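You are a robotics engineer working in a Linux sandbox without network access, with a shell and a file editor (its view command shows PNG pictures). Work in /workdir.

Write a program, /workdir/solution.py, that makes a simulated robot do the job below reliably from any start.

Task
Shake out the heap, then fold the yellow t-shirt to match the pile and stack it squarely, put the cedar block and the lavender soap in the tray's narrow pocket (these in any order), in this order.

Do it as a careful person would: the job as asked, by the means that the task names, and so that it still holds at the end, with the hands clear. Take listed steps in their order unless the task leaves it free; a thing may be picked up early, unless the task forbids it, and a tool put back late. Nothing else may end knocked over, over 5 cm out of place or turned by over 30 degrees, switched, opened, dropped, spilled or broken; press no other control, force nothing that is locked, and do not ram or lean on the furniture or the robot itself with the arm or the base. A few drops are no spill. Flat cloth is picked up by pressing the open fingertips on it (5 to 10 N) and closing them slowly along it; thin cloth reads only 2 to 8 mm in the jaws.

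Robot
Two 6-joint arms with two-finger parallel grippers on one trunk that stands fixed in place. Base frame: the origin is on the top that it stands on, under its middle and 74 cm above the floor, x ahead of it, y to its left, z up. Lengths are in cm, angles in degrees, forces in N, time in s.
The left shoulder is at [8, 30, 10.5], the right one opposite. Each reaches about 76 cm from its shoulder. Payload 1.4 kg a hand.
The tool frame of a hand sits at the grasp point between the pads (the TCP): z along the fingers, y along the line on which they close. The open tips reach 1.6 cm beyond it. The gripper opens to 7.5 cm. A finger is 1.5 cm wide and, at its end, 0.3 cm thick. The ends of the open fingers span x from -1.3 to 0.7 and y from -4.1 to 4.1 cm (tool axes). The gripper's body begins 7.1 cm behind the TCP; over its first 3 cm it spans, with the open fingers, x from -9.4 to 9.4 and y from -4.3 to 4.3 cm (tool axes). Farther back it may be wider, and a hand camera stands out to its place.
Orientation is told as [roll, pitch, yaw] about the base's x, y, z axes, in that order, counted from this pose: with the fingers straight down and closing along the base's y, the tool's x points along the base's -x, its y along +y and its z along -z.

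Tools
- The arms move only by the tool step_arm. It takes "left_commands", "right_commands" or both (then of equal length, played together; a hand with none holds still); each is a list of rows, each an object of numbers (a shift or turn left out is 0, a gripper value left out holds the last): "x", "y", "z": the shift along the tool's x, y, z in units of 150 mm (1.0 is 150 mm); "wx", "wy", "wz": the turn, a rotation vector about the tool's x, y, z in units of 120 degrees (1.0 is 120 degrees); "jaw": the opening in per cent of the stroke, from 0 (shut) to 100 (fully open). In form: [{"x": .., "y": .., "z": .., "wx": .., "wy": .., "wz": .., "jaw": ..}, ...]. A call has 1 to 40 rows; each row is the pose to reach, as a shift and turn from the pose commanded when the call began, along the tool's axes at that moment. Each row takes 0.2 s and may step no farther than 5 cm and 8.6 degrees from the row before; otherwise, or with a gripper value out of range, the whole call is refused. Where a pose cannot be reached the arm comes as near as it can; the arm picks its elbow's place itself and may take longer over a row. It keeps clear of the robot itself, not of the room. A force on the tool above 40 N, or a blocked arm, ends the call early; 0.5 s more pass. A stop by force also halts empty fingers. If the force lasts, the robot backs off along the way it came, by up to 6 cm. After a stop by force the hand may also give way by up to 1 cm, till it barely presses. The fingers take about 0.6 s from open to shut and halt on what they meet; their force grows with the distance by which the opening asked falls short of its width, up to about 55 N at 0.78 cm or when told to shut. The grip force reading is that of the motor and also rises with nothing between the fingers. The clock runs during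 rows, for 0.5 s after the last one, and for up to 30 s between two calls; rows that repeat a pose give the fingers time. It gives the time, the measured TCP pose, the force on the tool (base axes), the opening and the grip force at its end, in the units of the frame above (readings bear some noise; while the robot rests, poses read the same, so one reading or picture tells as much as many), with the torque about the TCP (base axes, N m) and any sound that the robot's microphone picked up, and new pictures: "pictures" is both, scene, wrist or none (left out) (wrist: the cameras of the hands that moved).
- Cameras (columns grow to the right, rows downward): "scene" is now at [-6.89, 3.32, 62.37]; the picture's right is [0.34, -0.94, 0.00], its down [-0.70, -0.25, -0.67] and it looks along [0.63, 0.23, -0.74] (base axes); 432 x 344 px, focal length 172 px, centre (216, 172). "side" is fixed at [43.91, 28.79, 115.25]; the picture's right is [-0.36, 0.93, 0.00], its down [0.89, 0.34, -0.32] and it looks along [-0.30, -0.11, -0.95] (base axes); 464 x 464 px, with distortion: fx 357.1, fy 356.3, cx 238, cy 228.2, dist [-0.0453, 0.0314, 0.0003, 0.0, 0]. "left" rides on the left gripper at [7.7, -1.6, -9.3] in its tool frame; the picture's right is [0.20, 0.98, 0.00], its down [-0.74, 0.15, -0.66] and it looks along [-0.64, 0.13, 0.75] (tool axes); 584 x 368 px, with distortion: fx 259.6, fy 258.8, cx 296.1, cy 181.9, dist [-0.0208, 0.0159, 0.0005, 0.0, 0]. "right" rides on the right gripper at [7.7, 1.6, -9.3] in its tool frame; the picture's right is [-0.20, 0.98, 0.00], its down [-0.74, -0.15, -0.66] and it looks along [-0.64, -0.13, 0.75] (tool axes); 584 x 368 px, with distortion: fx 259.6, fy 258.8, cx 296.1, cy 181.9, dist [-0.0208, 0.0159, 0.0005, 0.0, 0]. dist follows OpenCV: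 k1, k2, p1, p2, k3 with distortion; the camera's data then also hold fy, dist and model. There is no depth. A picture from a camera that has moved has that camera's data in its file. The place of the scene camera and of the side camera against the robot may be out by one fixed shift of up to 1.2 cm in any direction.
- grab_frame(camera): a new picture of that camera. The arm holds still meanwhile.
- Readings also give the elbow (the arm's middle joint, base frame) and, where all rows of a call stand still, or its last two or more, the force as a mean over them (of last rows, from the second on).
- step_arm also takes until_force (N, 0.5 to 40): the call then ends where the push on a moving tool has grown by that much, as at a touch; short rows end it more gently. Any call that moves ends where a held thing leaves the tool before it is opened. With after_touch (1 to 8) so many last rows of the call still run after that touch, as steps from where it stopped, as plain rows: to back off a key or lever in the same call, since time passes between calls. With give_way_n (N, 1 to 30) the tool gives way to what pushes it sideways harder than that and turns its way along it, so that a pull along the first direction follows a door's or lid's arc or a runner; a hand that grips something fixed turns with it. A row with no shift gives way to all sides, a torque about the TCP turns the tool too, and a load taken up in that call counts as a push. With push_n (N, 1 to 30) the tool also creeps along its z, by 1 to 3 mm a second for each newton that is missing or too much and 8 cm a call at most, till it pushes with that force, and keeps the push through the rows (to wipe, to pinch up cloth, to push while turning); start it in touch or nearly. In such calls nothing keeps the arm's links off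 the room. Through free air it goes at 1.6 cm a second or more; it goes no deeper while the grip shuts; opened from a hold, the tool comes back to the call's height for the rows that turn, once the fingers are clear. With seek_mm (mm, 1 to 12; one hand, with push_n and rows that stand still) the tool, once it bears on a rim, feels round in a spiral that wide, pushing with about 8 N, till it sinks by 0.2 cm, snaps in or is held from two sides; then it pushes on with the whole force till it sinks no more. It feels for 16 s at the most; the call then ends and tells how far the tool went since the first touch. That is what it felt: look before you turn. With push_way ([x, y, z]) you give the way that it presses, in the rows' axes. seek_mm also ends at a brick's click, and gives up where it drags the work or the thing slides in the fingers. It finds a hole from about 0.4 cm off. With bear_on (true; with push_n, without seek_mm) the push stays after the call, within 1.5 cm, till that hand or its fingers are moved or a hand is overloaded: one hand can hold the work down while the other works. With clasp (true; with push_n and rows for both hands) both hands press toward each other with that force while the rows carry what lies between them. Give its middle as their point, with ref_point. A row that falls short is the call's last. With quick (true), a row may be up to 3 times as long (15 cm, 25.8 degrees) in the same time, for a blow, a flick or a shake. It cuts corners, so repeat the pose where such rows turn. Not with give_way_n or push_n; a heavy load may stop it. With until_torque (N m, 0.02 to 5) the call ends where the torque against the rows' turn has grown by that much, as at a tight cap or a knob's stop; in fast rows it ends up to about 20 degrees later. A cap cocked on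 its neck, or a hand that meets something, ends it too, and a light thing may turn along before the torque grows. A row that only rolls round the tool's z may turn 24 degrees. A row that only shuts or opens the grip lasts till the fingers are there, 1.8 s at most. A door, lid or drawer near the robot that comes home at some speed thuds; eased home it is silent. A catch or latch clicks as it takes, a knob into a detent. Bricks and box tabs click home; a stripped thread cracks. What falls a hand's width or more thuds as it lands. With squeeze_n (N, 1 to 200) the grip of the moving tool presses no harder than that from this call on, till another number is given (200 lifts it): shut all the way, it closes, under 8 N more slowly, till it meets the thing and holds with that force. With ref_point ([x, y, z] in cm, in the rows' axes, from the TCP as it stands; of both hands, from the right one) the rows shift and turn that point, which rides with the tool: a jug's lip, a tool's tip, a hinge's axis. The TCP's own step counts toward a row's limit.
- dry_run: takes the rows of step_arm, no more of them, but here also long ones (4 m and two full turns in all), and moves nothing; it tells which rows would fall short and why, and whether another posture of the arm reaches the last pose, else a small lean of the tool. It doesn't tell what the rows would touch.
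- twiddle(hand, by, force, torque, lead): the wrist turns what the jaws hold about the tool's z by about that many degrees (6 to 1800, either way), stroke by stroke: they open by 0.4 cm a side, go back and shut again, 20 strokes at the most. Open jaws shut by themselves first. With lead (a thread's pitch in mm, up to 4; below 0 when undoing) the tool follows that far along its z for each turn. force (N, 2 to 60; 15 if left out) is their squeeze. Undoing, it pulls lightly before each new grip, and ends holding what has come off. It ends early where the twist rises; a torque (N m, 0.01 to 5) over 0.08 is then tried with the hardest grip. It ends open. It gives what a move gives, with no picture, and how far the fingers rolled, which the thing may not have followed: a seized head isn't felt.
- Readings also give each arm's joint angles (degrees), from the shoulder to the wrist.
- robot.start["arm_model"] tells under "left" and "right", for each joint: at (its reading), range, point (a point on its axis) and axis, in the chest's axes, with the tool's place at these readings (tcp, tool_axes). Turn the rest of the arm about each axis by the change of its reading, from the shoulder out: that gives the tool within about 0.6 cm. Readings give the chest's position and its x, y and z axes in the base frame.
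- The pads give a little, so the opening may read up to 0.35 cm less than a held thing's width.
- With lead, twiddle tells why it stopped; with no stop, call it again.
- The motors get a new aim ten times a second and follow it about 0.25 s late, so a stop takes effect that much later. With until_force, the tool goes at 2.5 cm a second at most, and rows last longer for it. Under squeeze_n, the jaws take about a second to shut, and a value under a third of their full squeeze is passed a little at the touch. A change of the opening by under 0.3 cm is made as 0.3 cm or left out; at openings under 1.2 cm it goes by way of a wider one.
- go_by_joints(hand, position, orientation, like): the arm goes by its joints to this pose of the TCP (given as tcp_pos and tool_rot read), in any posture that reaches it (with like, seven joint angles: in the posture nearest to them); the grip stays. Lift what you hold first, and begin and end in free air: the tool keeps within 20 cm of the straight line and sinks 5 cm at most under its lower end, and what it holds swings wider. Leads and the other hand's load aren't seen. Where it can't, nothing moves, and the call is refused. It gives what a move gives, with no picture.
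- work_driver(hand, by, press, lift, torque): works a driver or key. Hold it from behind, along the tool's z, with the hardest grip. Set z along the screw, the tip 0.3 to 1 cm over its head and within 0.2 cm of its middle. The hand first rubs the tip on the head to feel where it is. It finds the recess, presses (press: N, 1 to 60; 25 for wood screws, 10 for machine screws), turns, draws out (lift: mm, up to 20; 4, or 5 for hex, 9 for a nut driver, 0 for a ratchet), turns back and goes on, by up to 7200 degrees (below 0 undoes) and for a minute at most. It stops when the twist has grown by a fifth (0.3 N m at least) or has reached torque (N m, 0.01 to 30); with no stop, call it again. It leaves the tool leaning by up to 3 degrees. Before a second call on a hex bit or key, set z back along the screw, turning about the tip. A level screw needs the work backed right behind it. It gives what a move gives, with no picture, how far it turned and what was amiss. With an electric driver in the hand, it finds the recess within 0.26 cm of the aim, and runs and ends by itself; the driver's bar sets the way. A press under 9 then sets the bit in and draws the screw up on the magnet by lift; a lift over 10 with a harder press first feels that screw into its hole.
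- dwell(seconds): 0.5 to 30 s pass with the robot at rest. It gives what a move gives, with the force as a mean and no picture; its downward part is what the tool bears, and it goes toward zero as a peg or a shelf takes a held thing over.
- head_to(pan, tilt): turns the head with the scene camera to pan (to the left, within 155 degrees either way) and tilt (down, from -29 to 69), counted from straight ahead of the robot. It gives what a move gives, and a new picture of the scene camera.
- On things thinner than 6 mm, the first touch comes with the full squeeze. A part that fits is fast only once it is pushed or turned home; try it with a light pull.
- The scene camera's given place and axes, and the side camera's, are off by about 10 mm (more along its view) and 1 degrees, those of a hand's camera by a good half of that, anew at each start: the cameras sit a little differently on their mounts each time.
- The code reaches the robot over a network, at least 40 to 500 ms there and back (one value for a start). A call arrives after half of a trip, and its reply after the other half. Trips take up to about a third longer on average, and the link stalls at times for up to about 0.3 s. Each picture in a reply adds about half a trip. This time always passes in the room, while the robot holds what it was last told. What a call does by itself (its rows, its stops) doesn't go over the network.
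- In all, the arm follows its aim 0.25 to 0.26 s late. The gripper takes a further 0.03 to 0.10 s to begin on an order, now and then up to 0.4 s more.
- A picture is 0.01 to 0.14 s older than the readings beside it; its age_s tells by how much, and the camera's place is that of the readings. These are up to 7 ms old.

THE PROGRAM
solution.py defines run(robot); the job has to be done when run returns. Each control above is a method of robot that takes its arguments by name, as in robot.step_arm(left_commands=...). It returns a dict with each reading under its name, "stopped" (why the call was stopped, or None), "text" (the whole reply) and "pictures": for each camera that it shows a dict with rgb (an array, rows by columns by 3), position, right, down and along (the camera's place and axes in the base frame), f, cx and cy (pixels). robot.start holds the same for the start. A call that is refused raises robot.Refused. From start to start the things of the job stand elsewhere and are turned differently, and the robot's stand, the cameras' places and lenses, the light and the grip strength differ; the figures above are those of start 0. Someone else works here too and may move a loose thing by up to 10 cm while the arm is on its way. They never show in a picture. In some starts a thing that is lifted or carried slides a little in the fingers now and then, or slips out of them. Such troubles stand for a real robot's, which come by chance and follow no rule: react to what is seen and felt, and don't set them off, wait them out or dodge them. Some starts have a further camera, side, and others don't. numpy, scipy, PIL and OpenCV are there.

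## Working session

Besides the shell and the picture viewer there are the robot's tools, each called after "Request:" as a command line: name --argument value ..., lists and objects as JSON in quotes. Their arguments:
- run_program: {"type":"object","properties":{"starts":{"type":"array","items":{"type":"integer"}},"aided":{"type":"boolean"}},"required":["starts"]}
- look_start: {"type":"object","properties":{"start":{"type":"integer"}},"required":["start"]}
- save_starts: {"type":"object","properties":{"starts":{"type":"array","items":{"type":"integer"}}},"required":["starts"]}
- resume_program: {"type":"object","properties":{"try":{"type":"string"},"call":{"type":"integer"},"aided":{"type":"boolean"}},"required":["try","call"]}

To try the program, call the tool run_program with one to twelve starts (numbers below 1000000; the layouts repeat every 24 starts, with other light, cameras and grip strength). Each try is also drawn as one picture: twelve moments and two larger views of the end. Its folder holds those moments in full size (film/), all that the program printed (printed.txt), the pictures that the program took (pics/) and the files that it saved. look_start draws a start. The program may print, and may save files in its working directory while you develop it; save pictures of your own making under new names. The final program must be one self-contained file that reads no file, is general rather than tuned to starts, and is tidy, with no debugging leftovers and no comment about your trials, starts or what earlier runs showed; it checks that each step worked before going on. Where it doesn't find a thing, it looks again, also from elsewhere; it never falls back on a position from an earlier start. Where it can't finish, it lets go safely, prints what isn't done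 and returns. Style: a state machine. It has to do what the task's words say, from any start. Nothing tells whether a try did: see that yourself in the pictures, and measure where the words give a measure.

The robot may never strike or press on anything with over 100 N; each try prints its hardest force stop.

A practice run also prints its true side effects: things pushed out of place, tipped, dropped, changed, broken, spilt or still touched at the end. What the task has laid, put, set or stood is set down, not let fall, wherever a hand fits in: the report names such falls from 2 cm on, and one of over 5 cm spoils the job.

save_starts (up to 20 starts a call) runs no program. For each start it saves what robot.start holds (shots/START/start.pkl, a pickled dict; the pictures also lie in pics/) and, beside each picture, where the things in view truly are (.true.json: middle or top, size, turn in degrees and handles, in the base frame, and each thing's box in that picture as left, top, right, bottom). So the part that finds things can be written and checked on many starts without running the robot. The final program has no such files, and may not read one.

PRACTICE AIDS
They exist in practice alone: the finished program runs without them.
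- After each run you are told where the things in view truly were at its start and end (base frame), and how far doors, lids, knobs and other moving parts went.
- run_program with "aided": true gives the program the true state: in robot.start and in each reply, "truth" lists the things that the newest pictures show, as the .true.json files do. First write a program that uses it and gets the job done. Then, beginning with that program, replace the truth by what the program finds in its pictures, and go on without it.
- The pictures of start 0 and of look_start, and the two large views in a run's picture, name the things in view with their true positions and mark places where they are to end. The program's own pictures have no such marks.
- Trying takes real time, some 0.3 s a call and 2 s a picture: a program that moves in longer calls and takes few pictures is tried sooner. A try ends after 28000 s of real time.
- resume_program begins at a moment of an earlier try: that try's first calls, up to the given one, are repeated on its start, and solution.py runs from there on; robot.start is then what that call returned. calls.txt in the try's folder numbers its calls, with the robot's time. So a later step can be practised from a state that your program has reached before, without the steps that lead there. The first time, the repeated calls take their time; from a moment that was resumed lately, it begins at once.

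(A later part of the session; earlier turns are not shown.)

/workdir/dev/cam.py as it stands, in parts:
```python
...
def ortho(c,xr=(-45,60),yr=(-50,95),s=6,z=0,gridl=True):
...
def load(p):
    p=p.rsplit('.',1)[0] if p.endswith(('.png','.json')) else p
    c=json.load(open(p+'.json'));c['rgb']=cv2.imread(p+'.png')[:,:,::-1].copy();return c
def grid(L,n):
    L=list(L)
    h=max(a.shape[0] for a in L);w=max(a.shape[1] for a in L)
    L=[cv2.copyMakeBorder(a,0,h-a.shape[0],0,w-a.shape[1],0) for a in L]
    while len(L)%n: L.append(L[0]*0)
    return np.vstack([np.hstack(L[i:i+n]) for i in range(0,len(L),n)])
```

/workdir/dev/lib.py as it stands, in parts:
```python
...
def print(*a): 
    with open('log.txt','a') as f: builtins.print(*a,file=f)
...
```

```bash
cd /workdir; cat src/e_job.py; cat solution.py; cat dev/wrap.py
```

```text
# ---------------------------------------------------------------- the job

WATCH = (0, 56)                                         # head pan and tilt for the work area
ASIDE = {hand: pose((24, 42 * SIDE[hand]), 15) for hand in HANDS}
PRESS = 0.7                                             # a TCP aim this low presses the tips on the table
THINGS = {"block": (5.0, 3.2), "soap": (5.6, 3.4)}      # length and width
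V = {}


def closing_yaw(direction, near):
    """The yaw closest to `near` at which the fingers close along this direction."""
    return near + wrapped(bearing(direction) + 90 - near, 180)


def side_line(points, normal, span):
    """The straight edge that bounds these points towards `normal`, within a span to the left of it: (normal, offset)."""
    along, out = points @ left_of(normal), points @ normal
    stations = [s for s in np.arange(*span, 0.5) if (np.abs(along - s) < 0.25).any()]
    if len(stations) < 6:
        raise Trouble("an edge of the shirt is not in view")
    (a, b), _ = fit_line(np.array(stations), np.array([out[np.abs(along - s) < 0.25].max() for s in stations]))
    return unit(normal - b * left_of(normal)), a / np.hypot(1, b)


def leaning(upright, towards, angle):
    """The pose with the fingers pointing that far towards a direction."""
    return upright + angle * vec(0, 0, 0, 0, heading(upright[3]) @ towards, heading(upright[3] + 90) @ towards)


def arc(starts, ends, rise=0.8):
    """The way on which held points turn over a fold line to these poses."""
    way = []
    for angle in np.linspace(0, np.pi, 7)[1:]:
        way.append({hand: starts[hand] + (ends[hand] - starts[hand]) * (1 - np.cos(angle)) / 2 for hand in ends})
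        for hand, end in ends.items():
            radius = np.linalg.norm((end - starts[hand])[:2]) / 2
            way[-1][hand][2] = 2.2 + (end[2] - 2.2) * angle / np.pi + rise * radius * np.sin(angle)
    return way


class Job:
    def __init__(self, robot):
        self.robot, self.arms = robot, Arms(robot)
        self.size = vec(22.9, 18.9)
        self.body = 31.3

    # ---- looking and moving

    def move(self, *hands):
        return Motion(self.arms, hands or HANDS)

    def view(self, z=0.5, reply=None):
        reply = reply or self.arms.reading
        if "scene" not in reply["pictures"]:
            reply = self.arms.call("grab_frame", camera="scene")
        self.picture = Picture(reply["pictures"]["scene"], self.mount)
        return Plan(self.picture, (-4, self.front + 1.5), (self.right, 42), z, self.tint)

    def shirt(self, z=0.5):
        plan = self.view(z)
        parts = plan.blobs(plan.opened(plan.coloured("shirt"), 0.3), 40)
        if not parts:
            raise Trouble("the shirt is not in view")
        return plan, ndimage.binary_fill_holes(parts[0])

    def aside(self, motion):
        motion.travel({hand: ASIDE[hand] for hand in motion.rows}).wait(1).play("scene")
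        for hand in self.arms.unsure & set(motion.rows):
            self.arms.pose[hand] = ASIDE[hand]
            self.arms.settle(hand)

    def grip_pose(self, hand, place, direction, near):
        pitches = (0, 10, 20, 30, 40) if place[0] > 20 else (0, -15, -30, 10, 20)
        return self.first_reachable(hand, [pose(place, PRESS, closing_yaw(direction, near) + turn, pitch)
                                           for turn in (0, 20, -20, 40, -40, 60, -60, 180, -180) for pitch in pitches])

    def pinch(self, grips, gap=4.0, height=8.0, first=None):
        up = lambda dz: {hand: grip + (0, 0, dz, 0, 0, 0) for hand, grip in grips.items()}
        motion = self.move(*grips).jaw(gap)
        if first:
            motion.travel(first)
        if not motion.travel(up(height)).wait(1).to(up(2.8)).to(up(1.3)).to(grips).wait(2).shut(round(V.get("rows", 3) * gap)).play():
            raise Trouble("the hands did not get to the shirt")
        weak = [hand for hand in grips if self.arms.reading[hand + "_finger_force"] < 30]
        if weak:
            self.move(*weak).jaw(V.get("again", 1.3)).wait(3).shut(6).play()
        if min(self.arms.opening(hand) for hand in grips) < 0.08:
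            raise Trouble("the fingers caught no cloth")

    def let_go(self, *hands, gap=3.0):
        self.aside(self.move(*hands).jaw(gap).wait(4).by(z=3, speed=12).by(z=7))

    def carry(self, motion, pictures=None):
        if not motion.play(pictures):
            print("A hand fell short of its way.")
        if min(self.arms.opening(hand) for hand in motion.rows) < 0.05:
            raise Trouble("the shirt slipped from the fingers")

    def shake(self, motion):
        for _ in range(2):
            motion.by(z=-11, speed=60).wait(1).by(z=11, speed=60).wait(1)
        return motion

    def follow(self, way, speed=16):
        motion = self.move(*way[0])
        for poses in way:
            motion.to(poses, speed)
        self.carry(motion.wait(1))

    # ---- states

    def survey(self):
        self.move().by(z=4).to(ASIDE, 50).play()
        for hand in HANDS:
            self.arms.settle(hand)
        reply = self.arms.call("head_to", pan=WATCH[0], tilt=WATCH[1])
        self.mount, self.tint, self.front, self.right = calibrate(reply["pictures"]["scene"])
        return "clear_area"

    def spot(self, plan, name, where):
        """The middle and the long axis of a small thing, or None."""
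        lit = plan.light > np.median(plan.light[plan.seen]) - 0.8
        for part in plan.blobs(plan.closed(plan.coloured(name, 0.5, 14) & lit & where, 1.2), 6):
            middle, size, angle = cv2.minAreaRect(plan.points(part).astype(np.float32))
            if 2.3 < min(size) and max(size) < 8.5:
                return vec(*middle), heading(angle if size[0] > size[1] else angle + 90)
        return None

    def find(self, name):
        plan = self.view(1.2)
        found = self.spot(plan, name, (plan.x < self.front - 0.5) & (plan.y > self.right + 0.5) & (plan.y < 28))
        if not found:
            raise Trouble("the %s is not in view" % name)
        return found

    def first_reachable(self, hand, poses):
        for end in poses:
            low = np.array([end, end + (0, 0, 2.5, 0, 0, 0)])
            way = [np.r_[max(end[0], 26), end[1], 12, end[3:]], np.r_[end[:2], 11, end[3:]], end]
            if joint_margin(hand, low[:, :3], plain_axes(low)).min() > 3 and self.arms.can_reach({hand: way}):
                return end
        raise Trouble("the %s hand finds no way to its place" % hand)

    def take(self, hand, name, ends_only=False):
        """Picks up a small thing; gives the angle from the hand's yaw to the thing's long axis."""
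        for _ in range(4):
            place, along = self.find(name)
            yaws = [bearing(along) + turn for turn in ((90, -90) if ends_only else (0, 180, 90, -90))]
            yaws = sorted(yaws, key=lambda yaw: abs(wrapped(yaw)) + 50 * (yaws.index(yaw) > 1))
            grip = self.first_reachable(hand, [pose(place, 1.9, wrapped(yaw + off), pitch) for off in (0, 20, -20, 30, -30)
                                               for pitch in (0, -15, 15, 30) for yaw in yaws])
            angle = wrapped(bearing(along) - grip[3], 180)
            self.move(hand).jaw(7.5).travel({hand: grip + (0, 0, 9, 0, 0, 0)}).wait(1).play("wrist")
            picture = Picture(self.arms.reading["pictures"][hand])
            window = [(middle - 9, middle + 9) for middle in place]
            plan = Plan(picture, *window, 1.5, Plan(picture, *window, 1.5).greenest())
            near = self.spot(plan, name, plan.seen)
            print("take", name, place, bearing(along), near and (near[0], bearing(near[1])))
            if near and np.linalg.norm(near[0] - place) < 2.8 and abs(wrapped(bearing(near[1]) - bearing(along), 180)) < 20:
                self.move(hand).to({hand: grip}, 20).wait(1).jaw(0).wait(6).play(squeeze_n=25)
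                if abs(self.arms.opening(hand) - THINGS[name][int(abs(angle) < 45)]) < 0.6:
                    return angle
                self.move(hand).jaw(7.5).wait(4).by(z=8).play()
            self.aside(self.move(hand))
        raise Trouble("the %s could not be picked up" % name)

    def put(self, hand, places):
        """Sets the held thing down on the table, in the first of these poses that the hand can reach."""
        held, end = self.arms.opening(hand), self.first_reachable(hand, places)
        if self.move(hand).by(z=6).to({hand: end + (0, 0, 6, 0, 0, 0)}).wait(1).to({hand: end}, 15).wait(2).play():
            self.let_go(hand, gap=min(held + 2, 7.5))
        else:
            raise Trouble("a thing could not be set down")

    def clear_area(self):
        y = max(self.right + 4.5, -35)
        for name, x in (("block", min(self.front - 4, 36)), ("soap", 26)):
            if self.find(name)[0][1] > -29:
                angle = self.take("right", name)
                pitch = self.arms.pose["right"][4]
                self.put("right", [pose((x, y), 1.9, yaw, pitch) for yaw in (0, 45, 90, -45)])
        self.move("right").wait(1).play("scene", squeeze_n=200)
        return "shake_out"

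    def shake_out(self):
        plan, mask = self.shirt()
        tips = opposite_tips(resampled(plan.outline(mask)), self.picture.position)
        across = unit(tips[0][0] - tips[1][0])
        grips = {}
        for hand, (tip, outward, _) in zip(HANDS, tips):
            outward = unit(outward + SIDE[hand] * across)
            grips[hand] = self.grip_pose(hand, tip - 1.4 * outward, outward, 20 * -SIDE[hand])
        self.pinch(grips, height=11)
        both = lambda x, z, span: {hand: pose((x, 5 + SIDE[hand] * span / 2), z, -SIDE[hand] * 30) for hand in HANDS}
        hem = min(self.front - 5, 37)
        self.carry(self.shake(self.move().by(z=10).to(both(self.front + 2, 36, 44), 35)))
        self.carry(self.move().to(both(self.front, 27, 44)).to(both(hem - V.get("trail", 15), 26, 43))
                   .to({"left": pose((21, 23), 5, 0), "right": pose((max(hem - 22, 16), -17), 6, 10)}))
        self.move().jaw(4, ["left"]).wait(4).by(z=3).to({"left": pose((22, 24), 15), "right": pose((19, -23), 8, 10)}).play()
        self.aside(self.move("left"))
        return "spread"

    def spread(self):
        plan, mask = self.shirt()
        ring = resampled(plan.outline(mask))
        corner, outward, _ = max(corners(ring), key=lambda c: c[0] @ heading(-30))
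        turn, near, left_yaw = {"diag": (0, 45, 45), "y": (-45, 0, 55), "x": (45, -70, -10)}[V.get("hem", "diag")]
        grip = self.grip_pose("left", corner - 1.7 * outward, heading(bearing(outward) + turn), near)
        print("corner", corner, bearing(outward), grip)
        self.pinch({"left": grip}, first={"left": pose((34, 20), 14, grip[3] / 2)})
        right_yaw, lead, span = V.get("y2", 70), V.get("lead", 9), V.get("span", 30.5)
        both = lambda x, z, ahead, above: {"left": pose((x, span - 11.5), z, left_yaw), "right": pose((x - ahead, -11.5), z + above, right_yaw)}
        out = self.front + 4
        self.carry(self.shake(self.move().by(z=10).to(both(out, 28, 0, lead), 35)))
        self.carry(self.move().to(both(out, 8, 0, lead)).to(both(out - 8, 6, lead - 1, 2))
                   .to(both(23, 4, lead, 0)).to(both(18, 2.6, lead, 0)).wait(1), "scene")
        return "fold_near"

    def fold_near(self):
        flap, starts, ends = (self.body - self.size[1]) / 2, dict(self.arms.pose), {}
        for hand, beyond in zip(HANDS, (-1.2, V.get("lead", 9) - 1.2)):
            end = pose(starts[hand][:2] + (2 * (flap + beyond) - V.get("bend", 0.5), 0), 2.7, starts[hand][3])
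            ends[hand] = leaning(end, vec(-1, 0), V.get("tilt", 20))
        self.follow(arc(starts, ends))
        self.let_go()
        return "draw_in"

    def draw_in(self):
        plan, mask = self.shirt()
        points = plan.points(mask)
        normal, edge = side_line(points, vec(-1, 0), (-18, 12))
        along = -left_of(normal)
        band = points[np.abs(points @ normal - edge + 2) < 0.6] @ along
        goal = float(np.clip(self.front - 36, 11, 16))
        grips, ends = {}, {}
        for hand, end in zip(HANDS, (band.max(), band.min())):
            if V.get("draw") == "side":
                inset, back = 1.2, 5
                place = (edge - inset) * normal + (end - SIDE[hand] * back) * along
                grips[hand] = pose(place, PRESS, closing_yaw(normal, -90 * SIDE[hand]))
            else:
                inset, back = 2.0, 1.3
                place = (edge - inset) * normal + (end - SIDE[hand] * back) * along
                grips[hand] = pose(place, PRESS, closing_yaw(along, 0))
        span = np.linalg.norm((grips["left"] - grips["right"])[:2])
        for hand in HANDS:
            yaw = -90 * SIDE[hand] if V.get("draw") == "side" else 0
            ends[hand] = pose((max(goal + inset, 14.5 if yaw else 0), V.get("mid", -2) + SIDE[hand] * span / 2), 2.4, yaw)
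        self.pinch(grips)
        self.carry(self.move().by(z=2.2).to(ends, 15).wait(1))
        self.let_go()
        return "fold_far"

    def fold_far(self):
        plan, mask = self.shirt()
        points, ring = plan.points(mask), resampled(plan.outline(mask))
        normal, edge = side_line(points, vec(-1, 0), (-16, 14))
        out, along = -normal, -left_of(normal)
        line = self.size[1] - edge
        hem = ring[(ring @ (out + along)).argmax()]
        cuff = ring[(ring @ (out - 0.4 * along)).argmax()]
        grips, ends = {}, {}
        for hand, tip in zip(HANDS, (hem, cuff)):
            if V.get("far", "x") == "x":
                place = tip - V.get("deep", 0.7) * out - SIDE[hand] * 1.3 * along
                yaw = closing_yaw(out, -90 * SIDE[hand])
            else:
                place = tip - 1.2 * out - SIDE[hand] * 1.0 * along
                yaw = closing_yaw(along, 0)
            place = place - max(0, place[0] - self.front + 2.2) * out
            grips[hand] = pose(place, PRESS, yaw)
            end = pose(place - (2 * (place @ out - line) - V.get("bend", 0.5)) * out, 3.0, yaw)
            ends[hand] = leaning(end, out, V.get("tilt", 20))
        self.pinch(grips)
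        self.follow(arc(grips, ends))
        self.let_go()
        return "fold_half"

    def fold_half(self):
        plan, mask = self.shirt(1.0)
        points = plan.points(mask)
        near, near_edge = side_line(points, vec(-1, 0), (-16, 14))
        far, far_edge = side_line(points, vec(1, 0), (-14, 16))
        out = unit(far - near)
        along = left_of(out)
        collar, hem = np.quantile(points @ along, (0.002, 0.998))
        sign = 1 if V.get("half", "hem") == "hem" else -1
        end = hem if sign > 0 else collar
        tip = points[np.abs(points @ along - end) < 5] @ out
        sides = np.quantile(tip, (0.005, 0.995))
        line = collar + self.size[0] - 0.7
        order = ("right", "left") if sign > 0 else ("left", "right")
        first = {order[0]: pose((22, -sign * 14), 11), order[1]: pose((37, sign * 26), 12, -30 * sign)}
        plans = []
        for yaws in V.get("yaws", []) + [(n, f) for n in (45, 0, 90) for f in (-45, -90, 0)]:
            for lean in (30, 0):
                grips, ends = {}, {}
                for hand, side, inward, yaw in zip(order, sides, (1, -1), yaws):
                    across = side + inward * (2.0 if yaw == 0 else 1.4)
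                    reach = sign * (sign * points[np.abs(points @ out - across - 0.5 * inward) < 0.6] @ along).max()
                    place = across * out + (reach - sign * (2.0 if abs(yaw) == 90 else 1.4)) * along
                    grips[hand] = pose(place, PRESS, bearing(out) + sign * yaw)
                    shift = 2 * (place @ along - line) - sign * 1.5
                    ends[hand] = pose(place - shift * along, 3.8, grips[hand][3] - sign * V.get("unyaw", 0) * yaw)
                way = arc(grips, ends, V.get("rise", 0.7))
                for poses, share in zip(way, (0.8, 1, 0.7, 0.3)):
                    poses[order[0]] = leaning(poses[order[0]], sign * along, lean * share)
                lift = vec(0, 0, 5.5, 0, 0, 0)
                fits = self.arms.can_reach({hand: [first[hand], grips[hand] + lift, grips[hand]] + [poses[hand] for poses in way]
                                            + [ends[hand] + lift] for hand in HANDS})
                print("half", yaws, lean, fits, np.round(grips[order[0]][:2], 1), np.round(grips[order[1]][:2], 1))
                if fits:
                    plans.append((grips, way))
        if not plans:
            raise Trouble("the hands find no way to fold the shirt in half")
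        grips, way = plans[0]
        self.pinch(grips, height=5.5, first=first)
        self.follow(way, 22)
        self.aside(self.move().jaw(3).wait(4).by(z=3, speed=12).by(z=3).to(
            {order[0]: pose((21, -sign * 23), 12), order[1]: pose((37, sign * 5), 14, -30 * sign)}, 40))
        return "stack"

    def stack(self):
        plan, mask = self.shirt(1.5)
        points = plan.points(mask)
        sign = 1 if V.get("half", "hem") == "hem" else -1
        middle = points.mean(0)
        span = middle @ left_of(vec(0, sign))
        normal, edge = side_line(points, vec(0, sign), (span - 7, span + 7))
        length = edge - np.quantile(points @ normal, 0.002)
        across = np.quantile(points @ left_of(normal), (0.02, 0.98)).mean()
        gap, pitch = V.get("gap", 5.5), V.get("pitch", 35)
        inset = gap / 2 - 0.9
        grip = pose((edge - inset) * normal + across * left_of(normal), PRESS, closing_yaw(normal, 0), pitch)
        grip[:2] -= TIPS * np.sin(np.radians(pitch)) * heading(grip[3])
        self.pinch({"left": grip}, gap=gap)
        pile, onward, top = V["pile"]
        yaw = bearing(onward) + 90
        at = lambda s, z: {"left": pose(pile + s * onward - TIPS * np.sin(np.radians(pitch)) * heading(yaw), top + z, yaw, pitch)}
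        hang = length - inset
        last = length / 2 - inset
        motion = self.move("left").to({"left": grip + (0, -sign * 3, 9, 0, 0, 0)}, 15).to({"left": pose((30, 8), 23, -10, pitch)})
        motion.to({"left": pose((34, 26), 30, 10, pitch)}).to({"left": pose((29, 45), 31, 50, pitch)})
        self.carry(motion.to(at(last - hang - 1, hang + 4)).wait(2), "both")
        motion = self.move("left")
        for s, z in ((-hang + 1, hang), (-0.62 * hang, 0.72 * hang), (-0.3 * hang, 0.42 * hang), (-2, 4.2), (0, 2.4)):
            motion.to(at(last + s, z), 12)
        self.carry(motion.wait(1), "both")
        self.move("left").jaw(gap).wait(4).by(z=3, speed=12).by(z=7).play("both")
        self.move("left").to({"left": pose((32, 15), 16, -20)}, 50).play("both")
        self.arms.call("head_to", pan=55, tilt=48)
        return None


def run(robot):
    job, state = Job(robot), "survey"
    while state:
        state = getattr(job, state)()
import sys; sys.path.insert(0,'/workdir/dev')
from wrap import *
VAR=[{},{'y2':10,'far':'y','yaws':[(0,-45)]},{'hem':'y','rows':1,'yaws':[(90,-90)]},{'hem':'x','y2':10,'far':'y','half':'collar','rows':1,'again':0.15},
     {'span':29,'tilt':35,'unyaw':1},{'span':32,'tilt':0,'half':'collar','yaws':[(0,-45)]},
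     {'hem':'y','y2':10,'gap':4.2,'draw':'side','mid':-5,'yaws':[(0,0)]},{'far':'y','mid':-4},{'hem':'x','mid':-4},{},{'y2':40,'yaws':[(0,-45)]},{'hem':'y','far':'y'}]
@safe
def run(robot):
    G,R=load(robot); V=G['V']; V.update(VAR[number()//24%12]); log(V)
    t=R.truth['folded t-shirt']; V['pile']=(np.array(t['centre'][:2]),G['heading'](t['yaw']-90),4.7)
    G['run'](R)
"""Development harness: logs calls and truth, takes side pictures."""
import glob,os,time,traceback,builtins,numpy as np
def log(*a):
    with open('log.txt','a') as f: builtins.print(*a,file=f)
def number(): return int(os.getcwd().split('start')[-1].split('_')[0])
class Logged:
    def __init__(s,r,side=True): s.r=r;s.start=r.start;s.Refused=r.Refused;s.n=0;s.t0=time.time();s.side=side;s.truth={};s.take(r.start);s.job=None
    def take(s,r):
        for t in r.get('truth') or []:
            if t['name']!='folded t-shirt' or t['centre'][2]>2.5: s.truth[t['name']]=t
    def __getattr__(s,name):
        def f(**k):
            r=getattr(s.r,name)(**k); s.n+=1; s.take(r)
            import sys; fr=sys._getframe(1); names=[]
            while fr:
                if isinstance(fr.f_locals.get('self'),s.Job) and not fr.f_code.co_name.startswith('<'): names.append(fr.f_code.co_name)
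                fr=fr.f_back
            if name=='dry_run':
                pass
                if 'fall short' in r['text']: log('   dry',' / '.join(l[:110] for l in r['text'].replace('hand would fall short','').replace('the arm would meet','').split('\n') if 'row' in l))
                return r
            line=f"[{s.n}] {name[:4]} {'/'.join(names[::-1])} t={r.get('time_s')} real={time.time()-s.t0:.0f}"+(' STOP:'+str(r['stopped']) if r.get('stopped') else '')
            for h in('left','right'):
                if k.get(h+'_commands') or k.get('hand')==h:
                    line+=f" | {h[0]} {np.round(r[h+'_tcp_pos'],1).tolist()} {np.round(r[h+'_tool_rot']).astype(int).tolist()} F{np.round(r[h+'_contact_force']).astype(int).tolist()} o{r[h+'_opening']} g{r[h+'_finger_force']:.0f}"
            log(line.replace(', ',','))
            for l in r.get('text','').split('\n'):
                if l and (not l.startswith(('time_s','left','right','chest','head')) or ' hand ' in l): log('   >',l[:260])
            if s.side and 'scene' in r['pictures'] and 'side' in s.start['pictures'] and s.n>4 and names[-1] not in('survey','clear_area'):
                r2=s.r.grab_frame(camera='side'); s.n+=1; s.take(r2)
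                t=s.truth.get('yellow t-shirt')
                if t: log('   shirt',str([t.get('own_corners'),'neck',t.get('neck'),'open',t.get('lies_open'),'top',t.get('top_z')]).replace(' ',''))
            return r
        return f
def load(robot,**k):
    G={}
    for f in sorted(glob.glob('/workdir/src/[a-z]_*.py')): exec(compile(open(f).read(),f,'exec'),G)
    G['print']=log
    R=Logged(robot,**k); R.Job=G['Job']; return G,R
def safe(f):
    def g(robot):
        try: f(robot)
        except Exception as e: log(traceback.format_exc()); builtins.print('EXC',repr(e)[:200])
    return g
```

```bash
cd /workdir; ls runs | grep 015; cat dev/sheet.py; cut -c1-230 runs/015_start196/log.txt | head -90
```

```text
015_start108
015_start123
015_start13
015_start152
015_start182
015_start196
015_start218
015_start24
015_start246
015_start284
015_start59
015_start81
"""sheet.py RUN cam cols(comma list of indices or all) starts...  -> out/a.png ; ortho views with state names"""
import sys,glob,re
from cam import *
run,c,cols=sys.argv[1],sys.argv[2],sys.argv[3];L=[];S=float(__import__('os').environ.get('S',4.6))
rows=[]
for s in sys.argv[4:]:
    F=sorted(glob.glob(f'/workdir/runs/{run}_start{s}/pics/*_{c}.png'))[1:]
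    idx=range(len(F)) if cols=='all' else [int(i) for i in cols.split(',')]
    row=[]
    for i in idx:
        if -len(F)<=i<len(F):
            a=ortho(load(F[i]),xr=(2,58),yr=(-28,36),s=S,gridl=False);cv2.putText(a,f'{s} {F[i].split("/")[-1][:3]}',(3,14),0,.5,(0,255,255),1);row.append(a)
        else: row.append(np.zeros((10,10,3),np.uint8))
    rows.append(row)
n=int(__import__('os').environ.get('N',0)) or max(map(len,rows))
for r in rows: L+=r+[np.zeros((10,10,3),np.uint8)]*(-len(r)%n)
cv2.imwrite('/workdir/out/a.png',grid(L,n))
{'hem': 'x', 'mid': -4}
[1] step survey t=2.3 real=1 | l [24.3,42.0,15.1] [0,0,0] F[1,1,0] o7.5 g0 | r [24.1,-42.0,15.0] [0,0,0] F[2,0,2] o7.5 g0
[2] go_b survey t=3.2 real=2 | l [24.2,42.0,15.0] [0,0,0] F[2,1,1] o7.5 g0
[3] go_b survey t=4.2 real=3 | r [24.0,-42.0,15.0] [0,1,0] F[2,-1,0] o7.5 g0
[4] head survey t=5.7 real=5
[6] step clear_area/take t=8.1 real=9 | r [31.8,-18.4,10.8] [0,0,-9] F[-2,-1,-1] o7.5 g0
take block [ 32.07431793 -18.19229126] 80.53767395019531 (array([ 33.31470108, -18.61536789]), 78.69007110595703)
[7] step clear_area/take t=12.5 real=12 | r [32.1,-18.1,2.2] [1,0,-9] F[-1,0,1] o4.96 g22
[9] step clear_area/put t=15.8 real=16 | r [36.2,-35.0,2.3] [0,-1,0] F[-1,0,2] o4.96 g22
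[10] step clear_area/put/let_go/aside t=18.9 real=19 | r [24.2,-42.2,15.1] [0,0,0] F[4,-1,2] o6.94 g0
[12] step clear_area/take t=20.9 real=22 | r [23.9,-23.8,11.0] [0,0,12] F[0,0,1] o7.5 g0
take soap [ 23.96634483 -23.8449707 ] 101.30993270874023 (array([ 25.15384293, -23.9074688 ]), 98.13010215759279)
[13] step clear_area/take t=27.6 real=26 | r [24.0,-23.8,2.0] [0,0,11] F[2,0,0] o0.0 g1
[14] step clear_area/take t=30.1 real=28 | r [23.9,-23.9,9.6] [0,0,11] F[-1,0,-1] o7.5 g0
[15] step clear_area/take/aside t=31.7 real=30 | r [23.8,-42.1,14.8] [0,0,0] F[-1,1,-2] o7.5 g0
   dry right : row 3 (row 3:  the robot's body; short by 5.7 cm and 0.0 degrees; no clear posture reaches the last po
   dry right : row 3 (row 3:  the robot's body; short by 7.9 cm and 0.0 degrees; no clear posture reaches the last po
   dry right : row 3 (row 3:  the robot's body; short by 6.9 cm and 0.0 degrees; no clear posture reaches the last po
   dry right : row 3 (row 3:  the robot's body; short by 1.6 cm and 0.0 degrees; no clear posture reaches the last po
   dry right : row 3 (row 3:  the robot's body; short by 7.9 cm and 0.0 degrees; no clear posture reaches the last po
   dry right : row 3 (row 3:  the robot's body; short by 6.0 cm and 0.0 degrees; no clear posture reaches the last po
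   dry right : row 3 (row 3:  the robot's body; short by 8.2 cm and 0.0 degrees; no clear posture reaches the last po
   dry right : row 3 (row 3:  the robot's body; short by 8.2 cm and 3.0 degrees; no clear posture reaches the last po
   dry right : row 3 (row 3:  the robot's body; short by 8.1 cm and 0.0 degrees; no clear posture reaches the last po
   dry right : row 2, 3 (row 2:  the robot's body; short by 5.8 cm and 0.0 degrees; no clear posture reaches the last
   dry right : row 2, 3 (row 2: joint 4 at its end (1 is at the shoulder); short by 0.5 cm and 0.0 degrees; no clear 
   dry right : row 3 (row 3:  the robot's body; short by 7.4 cm and 0.0 degrees; no clear posture reaches the last po
   dry right : row 3 (row 3:  the robot's body; short by 7.5 cm and 0.0 degrees; no clear posture reaches the last po
   dry right : row 3 (row 3:  the robot's body; short by 8.0 cm and 0.0 degrees; no clear posture reaches the last po
   dry right : row 3 (row 3:  the robot's body; short by 4.2 cm and 0.0 degrees; no clear posture reaches the last po
   dry right : row 3 (row 3:  the robot's body; short by 6.2 cm and 0.0 degrees; no clear posture reaches the last po
   dry right : row 3 (row 3:  the robot's body; short by 8.1 cm and 0.0 degrees; no clear posture reaches the last po
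   dry right : row 2, 3 (row 2:  the robot's body; short by 1.2 cm and 0.0 degrees; no clear posture reaches the last
   dry right : row 3 (row 3:  the robot's body; short by 8.2 cm and 0.0 degrees; no clear posture reaches the last po
   dry right : row 3 (row 3:  the robot's body; short by 8.5 cm and 7.0 degrees; no clear posture reaches the last po
   dry right : row 2, 3 (row 2:  the robot's body; short by 5.5 cm and 0.0 degrees; no clear posture reaches the last
   dry right : row 3 (row 3:  the robot's body; short by 9.1 cm and 6.0 degrees; no clear posture reaches the last po
[39] step clear_area/take t=39.5 real=42 | r [16.8,-25.6,11.0] [0,0,-6] F[1,0,2] o7.5 g0
take soap [ 16.80882454 -25.62353516] 104.03624439239502 (array([ 18.0723381 , -26.07961845]), 99.46232223510742)
[40] step clear_area/take t=43.5 real=46 | r [16.9,-25.6,2.1] [0,0,-6] F[1,1,0] o6.08 g21
[42] step clear_area/put t=46.5 real=51 | r [26.2,-35.1,2.2] [0,0,0] F[1,0,0] o6.06 g21
[43] step clear_area/put/let_go/aside t=49.5 real=53 | r [23.9,-42.0,14.8] [0,0,0] F[-2,1,-2] o7.46 g0
[44] step clear_area t=50.6 real=55 | r [23.9,-42.0,14.8] [0,0,0] F[-2,0,-1] o7.46 g0
[47] step shake_out/pinch t=61.9 real=164 | l [16.6,7.2,2.1] [-2,2,38] F[1,1,10] o0.39 g14 | r [33.5,-4.0,2.1] [0,-1,56] F[0,1,5] o0.2 g55
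[48] step shake_out/pinch t=69.6 real=232 | l [16.8,6.9,2.0] [-2,2,38] F[0,0,8] o0.43 g6
[49] step shake_out/carry t=74.8 real=300 | l [48.8,26.8,35.5] [24,-42,-39] F[2,0,3] o0.29 g55 | r [48.7,-16.7,35.7] [-15,-49,37] F[4,1,3] o0.18 g55
[50] step shake_out/carry t=78.8 real=343 | l [21.3,23.2,5.2] [0,-1,-1] F[2,0,1] o0.29 g55 | r [16.0,-17.0,6.1] [0,0,10] F[3,1,2] o0.18 g55
[51] step shake_out t=81.2 real=362 | l [21.7,24.2,14.8] [0,0,0] F[-2,-1,-2] o3.99 g0 | r [19.1,-22.8,8.1] [0,0,10] F[1,3,2] o0.18 g55
[52] step shake_out/aside t=82.8 real=377 | l [23.5,42.0,14.9] [0,1,0] F[-2,-2,-2] o3.99 g0
   shirt [[[35.1,-10.0,0.2],[29.1,20.5,0.9],[18.3,21.8,1.2],[18.8,-22.5,5.0]],'neck',[17.0,1.6,1.4],'open',0.43,'top',7.1]
corner [34.52733223 -9.53567831] -32.6017139147198 [ 33.09519055  -8.61972513   0.7        -77.60171391  10.
   0.        ]
[55] step spread/pinch t=94.3 real=493 | l [33.0,-8.9,2.2] [1,-11,-78] F[-1,2,4] o0.39 g18
[56] step spread/pinch t=102.1 real=625 | l [33.1,-8.9,2.1] [1,-11,-78] F[-3,3,3] o0.5 g6
[57] step spread/carry t=107.1 real=666 | l [50.9,18.8,27.6] [-3,-37,-10] F[2,-2,0] o0.27 g55 | r [50.5,-11.4,36.3] [-46,-34,84] F[2,0,2] o0.18 g55
[58] step spread/carry t=111.3 real=694 | l [18.4,18.7,2.7] [-1,0,-11] F[1,-1,0] o0.27 g55 | r [9.4,-10.9,2.7] [0,-1,70] F[2,2,1] o0.18 g55
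   shirt [[[20.0,19.5,0.6],[44.2,23.5,1.3],[48.8,-7.6,-8.3],[11.3,-11.4,0.2]],'neck',[33.4,-18.2,0.2],'open',0.87,'top',3.8]
[60] step fold_near/follow/carry t=115.8 real=722 | l [27.3,19.0,2.9] [-3,19,-10] F[-3,-1,0] o0.27 g55 | r [36.5,-11.3,2.9] [18,6,70] F[-2,0,1] o0.18 g55
[61] step fold_near/let_go/aside t=119.4 real=737 | l [23.9,41.9,14.8] [0,1,0] F[0,-1,0] o2.95 g0 | r [24.2,-42.0,14.9] [0,0,0] F[2,0,2] o2.98 g0
   shirt [[[27.8,20.5,0.5],[44.1,23.5,1.3],[48.1,-7.7,-8.2],[34.4,-10.9,1.0]],'neck',[33.1,-18.3,0.2],'open',0.66,'top',3.5]
[63] step draw_in/pinch t=130.4 real=794 | l [24.5,20.2,2.0] [-3,0,4] F[0,-1,12] o0.29 g55 | r [26.6,-17.2,1.7] [1,0,4] F[1,0,8] o0.32 g21
[64] step draw_in/pinch t=138.1 real=853 | r [26.6,-17.2,1.7] [1,0,3] F[2,2,8] o0.36 g14
[65] step draw_in/carry t=140.3 real=873 | l [13.3,15.0,2.6] [-1,0,0] F[2,-2,1] o0.28 g55 | r [13.5,-23.0,2.6] [1,-1,0] F[2,0,1] o0.36 g14
[66] step draw_in/let_go/aside t=143.9 real=892 | l [23.9,41.9,14.9] [1,0,0] F[-3,-1,-2] o2.98 g0 | r [23.9,-42.2,14.9] [-1,0,0] F[-1,2,-2] o2.95 g0
   shirt [[[16.1,15.0,0.6],[33.8,17.6,1.0],[44.0,-15.6,0.7],[21.8,-17.5,0.9]],'neck',[19.9,-25.0,0.2],'open',0.73,'top',2.8]
[68] step fold_far/pinch t=150.7 real=924 | l [33.2,15.8,1.6] [1,-1,-88] F[0,0,5] o0.21 g55 | r [43.7,-13.5,1.9] [0,0,91] F[1,1,6] o0.2 g55
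[69] step fold_far/follow/carry t=155.1 real=956 | l [25.5,15.8,3.0] [19,0,-89] F[2,-2,1] o0.21 g55 | r [15.9,-14.0,3.3] [-19,0,91] F[0,0,2] o0.18 g55
[70] step fold_far/let_go/aside t=159.1 real=976 | l [23.8,42.0,14.9] [1,0,0] F[-2,-2,-2] o3.01 g0 | r [23.8,-42.0,15.0] [-1,0,0] F[-1,2,0] o2.98 g0
   shirt [[[17.6,15.5,0.6],[24.5,17.3,1.5],[16.4,-16.1,2.3],[23.3,-17.4,0.7]],'neck',[21.6,-24.8,0.2],'open',0.51,'top',3.0]
   dry left : row 8, 9, 10 (row 8:  the other arm; short by 7.4 cm and 7.0 degrees; another posture of the arm reache / right : row 9 (row 9:  the robot's body; short by 1.2 cm and 0.0 degrees; another posture of the arm reaches t
half (45, -45) 30 False [13.3 15.2] [28.1 16.2]
   dry left : row 5, 6, 7, 8, 9, 10 (row 5:  the other arm; short by 6.2 cm and 0.0 degrees; another posture of the a / right : row 4, 5, 9 (row 4:  the other arm; short by 0.4 cm and 0.0 degrees; another posture of the arm reache
half (45, -45) 0 False [13.3 15.2] [28.1 16.2]
   dry left : row 2, 3 (row 2:  the other arm; short by 1.7 cm and 7.0 degrees; another posture of the arm reaches th / right : row 2, 3 (row 2:  the other arm; short by 3.0 cm and 5.0 degrees; another posture of the arm reaches t
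half (45, -90) 30 False [13.3 15.2] [28.1 15.6]
   dry left : row 2, 3, 6 (row 2:  the other arm; short by 1.7 cm and 7.0 degrees; another posture of the arm reaches / right : row 2, 3, 4, 5 (row 2:  the other arm; short by 3.0 cm and 5.0 degrees; another posture of the arm rea
half (45, -90) 0 False [13.3 15.2] [28.1 15.6]
   dry right : row 9 (row 9:  the robot's body; short by 1.6 cm and 0.0 degrees; another posture of the arm reaches t
half (45, 0) 30 False [13.3 15.2] [27.5 16.2]
   dry right : row 9 (row 9:  the robot's body; short by 1.6 cm and 0.0 degrees; another posture of the arm reaches t
half (45, 0) 0 False [13.3 15.2] [27.5 16.2]
   dry left : row 7, 8 (row 7:  the other arm; short by 3.8 cm and 3.0 degrees; another posture of the arm reaches th / right : row 7, 8 (row 7:  the other arm; short by 2.2 cm and 3.0 degrees; another posture of the arm reaches t
half (0, -45) 30 False [13.9 15.2] [28.1 16.2]
   dry left : row 4, 7, 8, 9 (row 4:  the other arm; short by 1.2 cm and 0.0 degrees; another posture of the arm reac / right : row 4, 8, 9 (row 4:  the other arm; short by 1.2 cm and 0.0 degrees; another posture of the arm reache
half (0, -45) 0 False [13.9 15.2] [28.1 16.2]
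   dry left : row 2, 3, 4, 6 (row 2:  the other arm; short by 1.9 cm and 8.0 degrees; another posture of the arm reac / right : row 2, 3, 6 (row 2:  the other arm; short by 3.3 cm and 0.0 degrees; another posture of the arm reache
half (0, -90) 30 False [13.9 15.2] [28.1 15.6]
   dry left : row 2, 3, 4 (row 2:  the other arm; short by 1.9 cm and 8.0 degrees; another posture of the arm reaches / right : row 2, 3 (row 2:  the other arm; short by 3.3 cm and 0.0 degrees; another posture of the arm reaches t
half (0, -90) 0 False [13.9 15.2] [28.1 15.6]
   dry left : row 4, 8 (row 4:  the other arm; short by 6.7 cm and 0.0 degrees; another posture of the arm reaches th / right : row 8 (row 8:  the other arm; short by 5.9 cm and 7.0 degrees; another posture of the arm reaches the 
```

```bash
cd /workdir/dev; python3 sheet.py 015 side 0,1,2,3,4 13 196 284; echo done
```

```text
done
```

View /workdir/out/a.png

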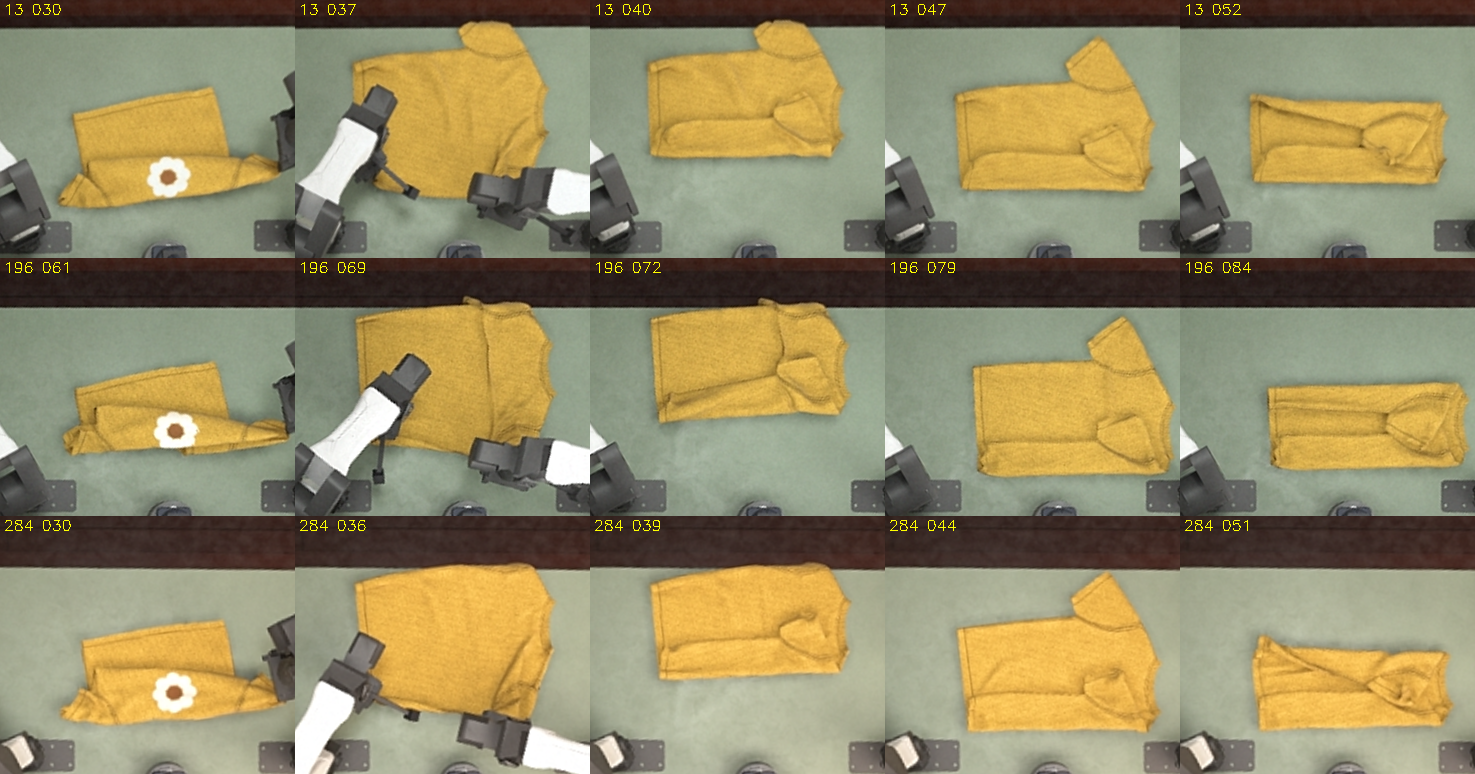

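```bash
cd /workdir; cat dev/cam.py; ls shots | head -40; ls shots/0 shots/0/pics; python3 - <<'E'
import json
t=json.load(open('/workdir/shots/0/pics/000_scene.true.json'))
print(json.dumps(t)[:2500])
E
for s in 24 123 81 246 13 196 284 182; do echo $s; grep -E "shake_out/pinch|shirt \[" runs/015_start$s/log.txt | head -3 | cut -c1-200; done
```

```text
import numpy as np, cv2, json, pickle
def project(c,P):
    P=np.asarray(P,float)-np.asarray(c['position'])
    x=P@np.asarray(c['right']);y=P@np.asarray(c['down']);z=P@np.asarray(c['along'])
    z=np.where(z<1e-3,np.nan,z)
    x=x/z;y=y/z
    if 'dist' in c:
        k1,k2,p1,p2,k3=c['dist'];r2=x*x+y*y;g=1+k1*r2+k2*r2*r2+k3*r2**3
        x,y=x*g+2*p1*x*y+p2*(r2+2*x*x),y*g+p1*(r2+2*y*y)+2*p2*x*y
    return np.stack([c['f']*x+c['cx'],c.get('fy',c['f'])*y+c['cy']],-1)
def ortho(c,xr=(-45,60),yr=(-50,95),s=6,z=0,gridl=True):
    xs=np.arange(xr[1],xr[0],-1/s);ys=np.arange(yr[1],yr[0],-1/s)
    X,Y=np.meshgrid(xs,ys,indexing='ij')
    uv=np.nan_to_num(project(c,np.stack([X,Y,X*0+z],-1)),nan=-10).astype(np.float32)
    im=cv2.remap(np.ascontiguousarray(c['rgb'][:,:,::-1]),uv[...,0],uv[...,1],cv2.INTER_CUBIC)
    if gridl:
        for x in range(-100,100,10):
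            for y in range(-100,100,10):
                p=(int((yr[1]-y)*s),int((xr[1]-x)*s)); cv2.drawMarker(im,p,(255,255,0),0,5)
        for x in range(-100,100,10): cv2.putText(im,str(x),(0,int((xr[1]-x)*s)),0,.4,(255,255,0))
        for y in range(-100,100,10): cv2.putText(im,str(y),(int((yr[1]-y)*s),10),0,.4,(255,255,0))
    return im
def load(p):
    p=p.rsplit('.',1)[0] if p.endswith(('.png','.json')) else p
    c=json.load(open(p+'.json'));c['rgb']=cv2.imread(p+'.png')[:,:,::-1].copy();return c
def grid(L,n):
    L=list(L)
    h=max(a.shape[0] for a in L);w=max(a.shape[1] for a in L)
    L=[cv2.copyMakeBorder(a,0,h-a.shape[0],0,w-a.shape[1],0) for a in L]
    while len(L)%n: L.append(L[0]*0)
    return np.vstack([np.hstack(L[i:i+n]) for i in range(0,len(L),n)])
0
1
10
11
12
13
14
15
16
17
18
19
2
20
21
22
23
3
4
5
6
7
8
9
shots/0:
pics
start.pkl

shots/0/pics:
000_left.json
000_left.png
000_left.true.json
000_right.json
000_right.png
000_right.true.json
000_scene.json
000_scene.png
000_scene.true.json
000_side.json
000_side.png
000_side.true.json
{"time_s": 0.0, "things": [{"name": "yellow t-shirt", "centre": [27.8, 14.9, 3.2], "corners": [[37.9, 9.8, 0.4], [23.0, 26.6, 0.8], [17.9, 19.2, 0.2], [35.0, 5.0, 0.4]], "top_z": 11.1, "own_corners": [[35.7, 15.4, 0.1], [28.5, 14.5, 0.1], [22.8, 24.7, 0.1], [33.3, 7.2, 0.1]], "lies_open": 0.2, "neck": [19.4, 17.1, 0.5], "box": [189, 186, 248, 229]}, {"name": "cedar block", "centre": [36.3, -16.6, 1.0], "size": [5.0, 3.2, 2.0], "yaw": 81.0, "tilt": 0, "foot_top_z": [0.0, 2.0], "box": [295, 207, 311, 220]}, {"name": "tray's narrow pocket", "top": [16.3, 63.0, 0.4], "size": [24.0, 5.4], "yaw": 90.0}, {"name": "lavender soap", "centre": [28.9, -13.7, 1.0], "size": [5.6, 3.4, 2.0], "yaw": 62.0, "tilt": 0, "foot_top_z": [0.0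, 2.0], "box": [284, 219, 304, 237]}, {"name": "folded t-shirt", "centre": [33.9, 63.2, 3.6], "size": [18.9, 22.9, 2.1], "yaw": 91.0, "tilt": 0, "foot_top_z": [2.6, 4.7], "box": [102, 147, 143, 184]}, {"name": "folded t-shirt", "centre": [33.1, 63.1, 1.5], "size": [18.9, 22.9, 2.1], "yaw": 89.0, "tilt": 0, "foot_top_z": [0.3, 2.7], "box": [104, 171, 144, 188]}, {"name": "drawer tray", "centre": [30.5, 63.0, 1.3], "size": [25.5, 35.0, 2.6], "yaw": 90.0, "tilt": 0, "foot_top_z": [0.0, 2.6], "box": [75, 144, 144, 212]}]}
24
[20] step shake_out/pinch t=50.1 real=132 | l [24.2,24.2,1.7] [-2,0,14] F[0,0,9] o0.24 g55 | r [33.8,7.2,2.4] [2,-11,30] F[0,0,6] o0.35 g23
[21] step shake_out/pinch t=62.6 real=266 | r [33.8,7.2,2.4] [2,-11,30] F[0,0,5] o0.46 g10
   shirt [[[38.6,-10.4,0.2],[31.8,20.1,1.1],[16.9,22.0,0.1],[18.5,-22.6,5.8]],'neck',[15.5,1.2,0.5],'open',0.5,'top',7.0]
123
[25] step shake_out/pinch t=58.6 real=156 | l [33.0,19.6,1.7] [-1,-1,16] F[2,1,7] o0.34 g14 | r [43.6,3.1,2.3] [2,-12,34] F[0,2,4] o0.46 g53
[26] step shake_out/pinch t=71.0 real=295 | l [33.0,19.5,1.7] [-1,-1,16] F[1,2,6] o0.31 g26
   shirt [[[31.7,-18.5,0.2],[29.1,12.4,1.2],[15.5,15.9,0.9],[18.3,-22.7,6.1]],'neck',[18.3,-4.6,1.1],'open',0.43,'top',7.5]
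81
[20] step shake_out/pinch t=38.1 real=62 | l [31.3,18.4,1.7] [-2,0,6] F[2,0,6] o0.22 g59 | r [38.6,-0.0,2.2] [2,-1,23] F[-2,-1,5] o0.48 g59
   shirt [[[33.4,-18.2,0.2],[28.7,12.8,1.2],[12.4,15.4,0.2],[18.4,-22.5,5.9]],'neck',[18.5,-5.2,0.3],'open',0.46,'top',7.7]
246
[30] step shake_out/pinch t=49.2 real=157 | l [10.7,13.0,2.0] [-1,1,12] F[0,3,12] o0.42 g13 | r [19.9,-4.2,2.2] [3,0,26] F[-1,2,9] o0.63 g26
[31] step shake_out/pinch t=61.5 real=307 | l [10.8,12.8,2.0] [-2,1,12] F[1,1,12] o0.39 g15 | r [20.0,-4.3,2.1] [3,0,26] F[0,2,10] o0.66 g22
   shirt [[[29.0,-18.2,0.2],[25.5,12.7,1.0],[17.4,15.1,0.1],[19.0,-22.8,6.0]],'neck',[18.5,-4.0,1.3],'open',0.38,'top',7.7]
13
[20] step shake_out/pinch t=37.9 real=84 | l [23.6,6.7,2.2] [-3,1,35] F[0,1,9] o0.21 g58 | r [39.2,-5.8,2.1] [0,-1,46] F[2,1,6] o0.18 g58
   shirt [[[38.5,-11.1,0.2],[32.7,19.8,0.8],[13.9,22.9,0.1],[19.5,-22.2,5.0]],'neck',[18.8,0.4,1.8],'open',0.55,'top',7.3]
   shirt [[[18.6,18.2,0.4],[43.6,22.7,1.3],[53.6,-8.4,-3.7],[10.8,-11.7,0.5]],'neck',[33.0,-18.9,0.2],'open',0.92,'top',3.1]
196
[47] step shake_out/pinch t=61.9 real=164 | l [16.6,7.2,2.1] [-2,2,38] F[1,1,10] o0.39 g14 | r [33.5,-4.0,2.1] [0,-1,56] F[0,1,5] o0.2 g55
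[48] step shake_out/pinch t=69.6 real=232 | l [16.8,6.9,2.0] [-2,2,38] F[0,0,8] o0.43 g6
   shirt [[[35.1,-10.0,0.2],[29.1,20.5,0.9],[18.3,21.8,1.2],[18.8,-22.5,5.0]],'neck',[17.0,1.6,1.4],'open',0.43,'top',7.1]
284
[20] step shake_out/pinch t=35.7 real=71 | l [13.7,15.1,2.2] [-4,1,12] F[-1,-2,13] o0.18 g50 | r [22.5,-1.3,2.2] [2,-1,26] F[1,2,8] o0.18 g50
   shirt [[[35.7,-12.1,0.2],[30.9,18.9,0.8],[14.4,22.2,0.1],[18.6,-23.7,4.5]],'neck',[19.3,-0.5,1.9],'open',0.5,'top',7.0]
   shirt [[[19.8,20.2,0.3],[43.3,23.6,1.3],[47.9,-8.0,-9.9],[12.0,-12.5,0.2]],'neck',[34.6,-18.8,0.2],'open',0.86,'top',3.2]
182
[20] step shake_out/pinch t=45.9 real=162 | l [28.1,10.0,1.9] [-1,0,10] F[0,0,7] o0.42 g13 | r [35.5,-8.8,2.1] [2,-1,21] F[1,0,7] o0.56 g34
[21] step shake_out/pinch t=53.8 real=274 | l [28.1,9.8,1.9] [-1,0,10] F[-1,0,8] o0.42 g12
   shirt [[[30.8,-17.6,0.2],[27.3,13.1,1.3],[16.9,15.8,0.9],[18.6,-22.5,5.9]],'neck',[16.4,-2.9,0.2],'open',0.41,'top',7.6]
```

```bash
cd /workdir/dev; cat > t_heap.py <<'E'
from cam import *
L=[]
for s in (0,3,9,6,13,4,20,14):
    t=[x for x in json.load(open(f'../shots/{s}/pics/000_side.true.json'))['things'] if x['name']=='yellow t-shirt'][0]
    c=load(f'../shots/{s}/pics/000_side.png'); cx,cy=t['centre'][:2]; S=11
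    xr=(cx-17,cx+17);yr=(cy-17,cy+17)
    a=ortho(c,xr,yr,S,0.5,False)
    for p,n in zip(t['own_corners']+[t['neck']],['hA','hB','sL','sR','n']):
        q=(int((yr[1]-p[1])*S),int((xr[1]-p[0])*S)); cv2.circle(a,q,3,(0,0,255),-1); cv2.putText(a,n,q,0,.5,(255,0,0),1)
    cv2.putText(a,f'{s} {cx},{cy}',(3,14),0,.5,(0,255,255),1)
    L.append(a)
cv2.imwrite('../out/a.png',grid(L,4))
E
python3 t_heap.py; ls ../runs/015_start81 ../runs/015_start81/film
```

```text
../runs/015_start81:
calls.txt
film
film.png
log.txt
pics
printed.txt
solution.py

../runs/015_start81/film:
00_0s.png
01_5s.png
02_12s.png
03_19s.png
04_25s.png
05_31s.png
06_31s.png
07_32s.png
08_38s.png
09_47s.png
10_51s.png
11_55s.png
```

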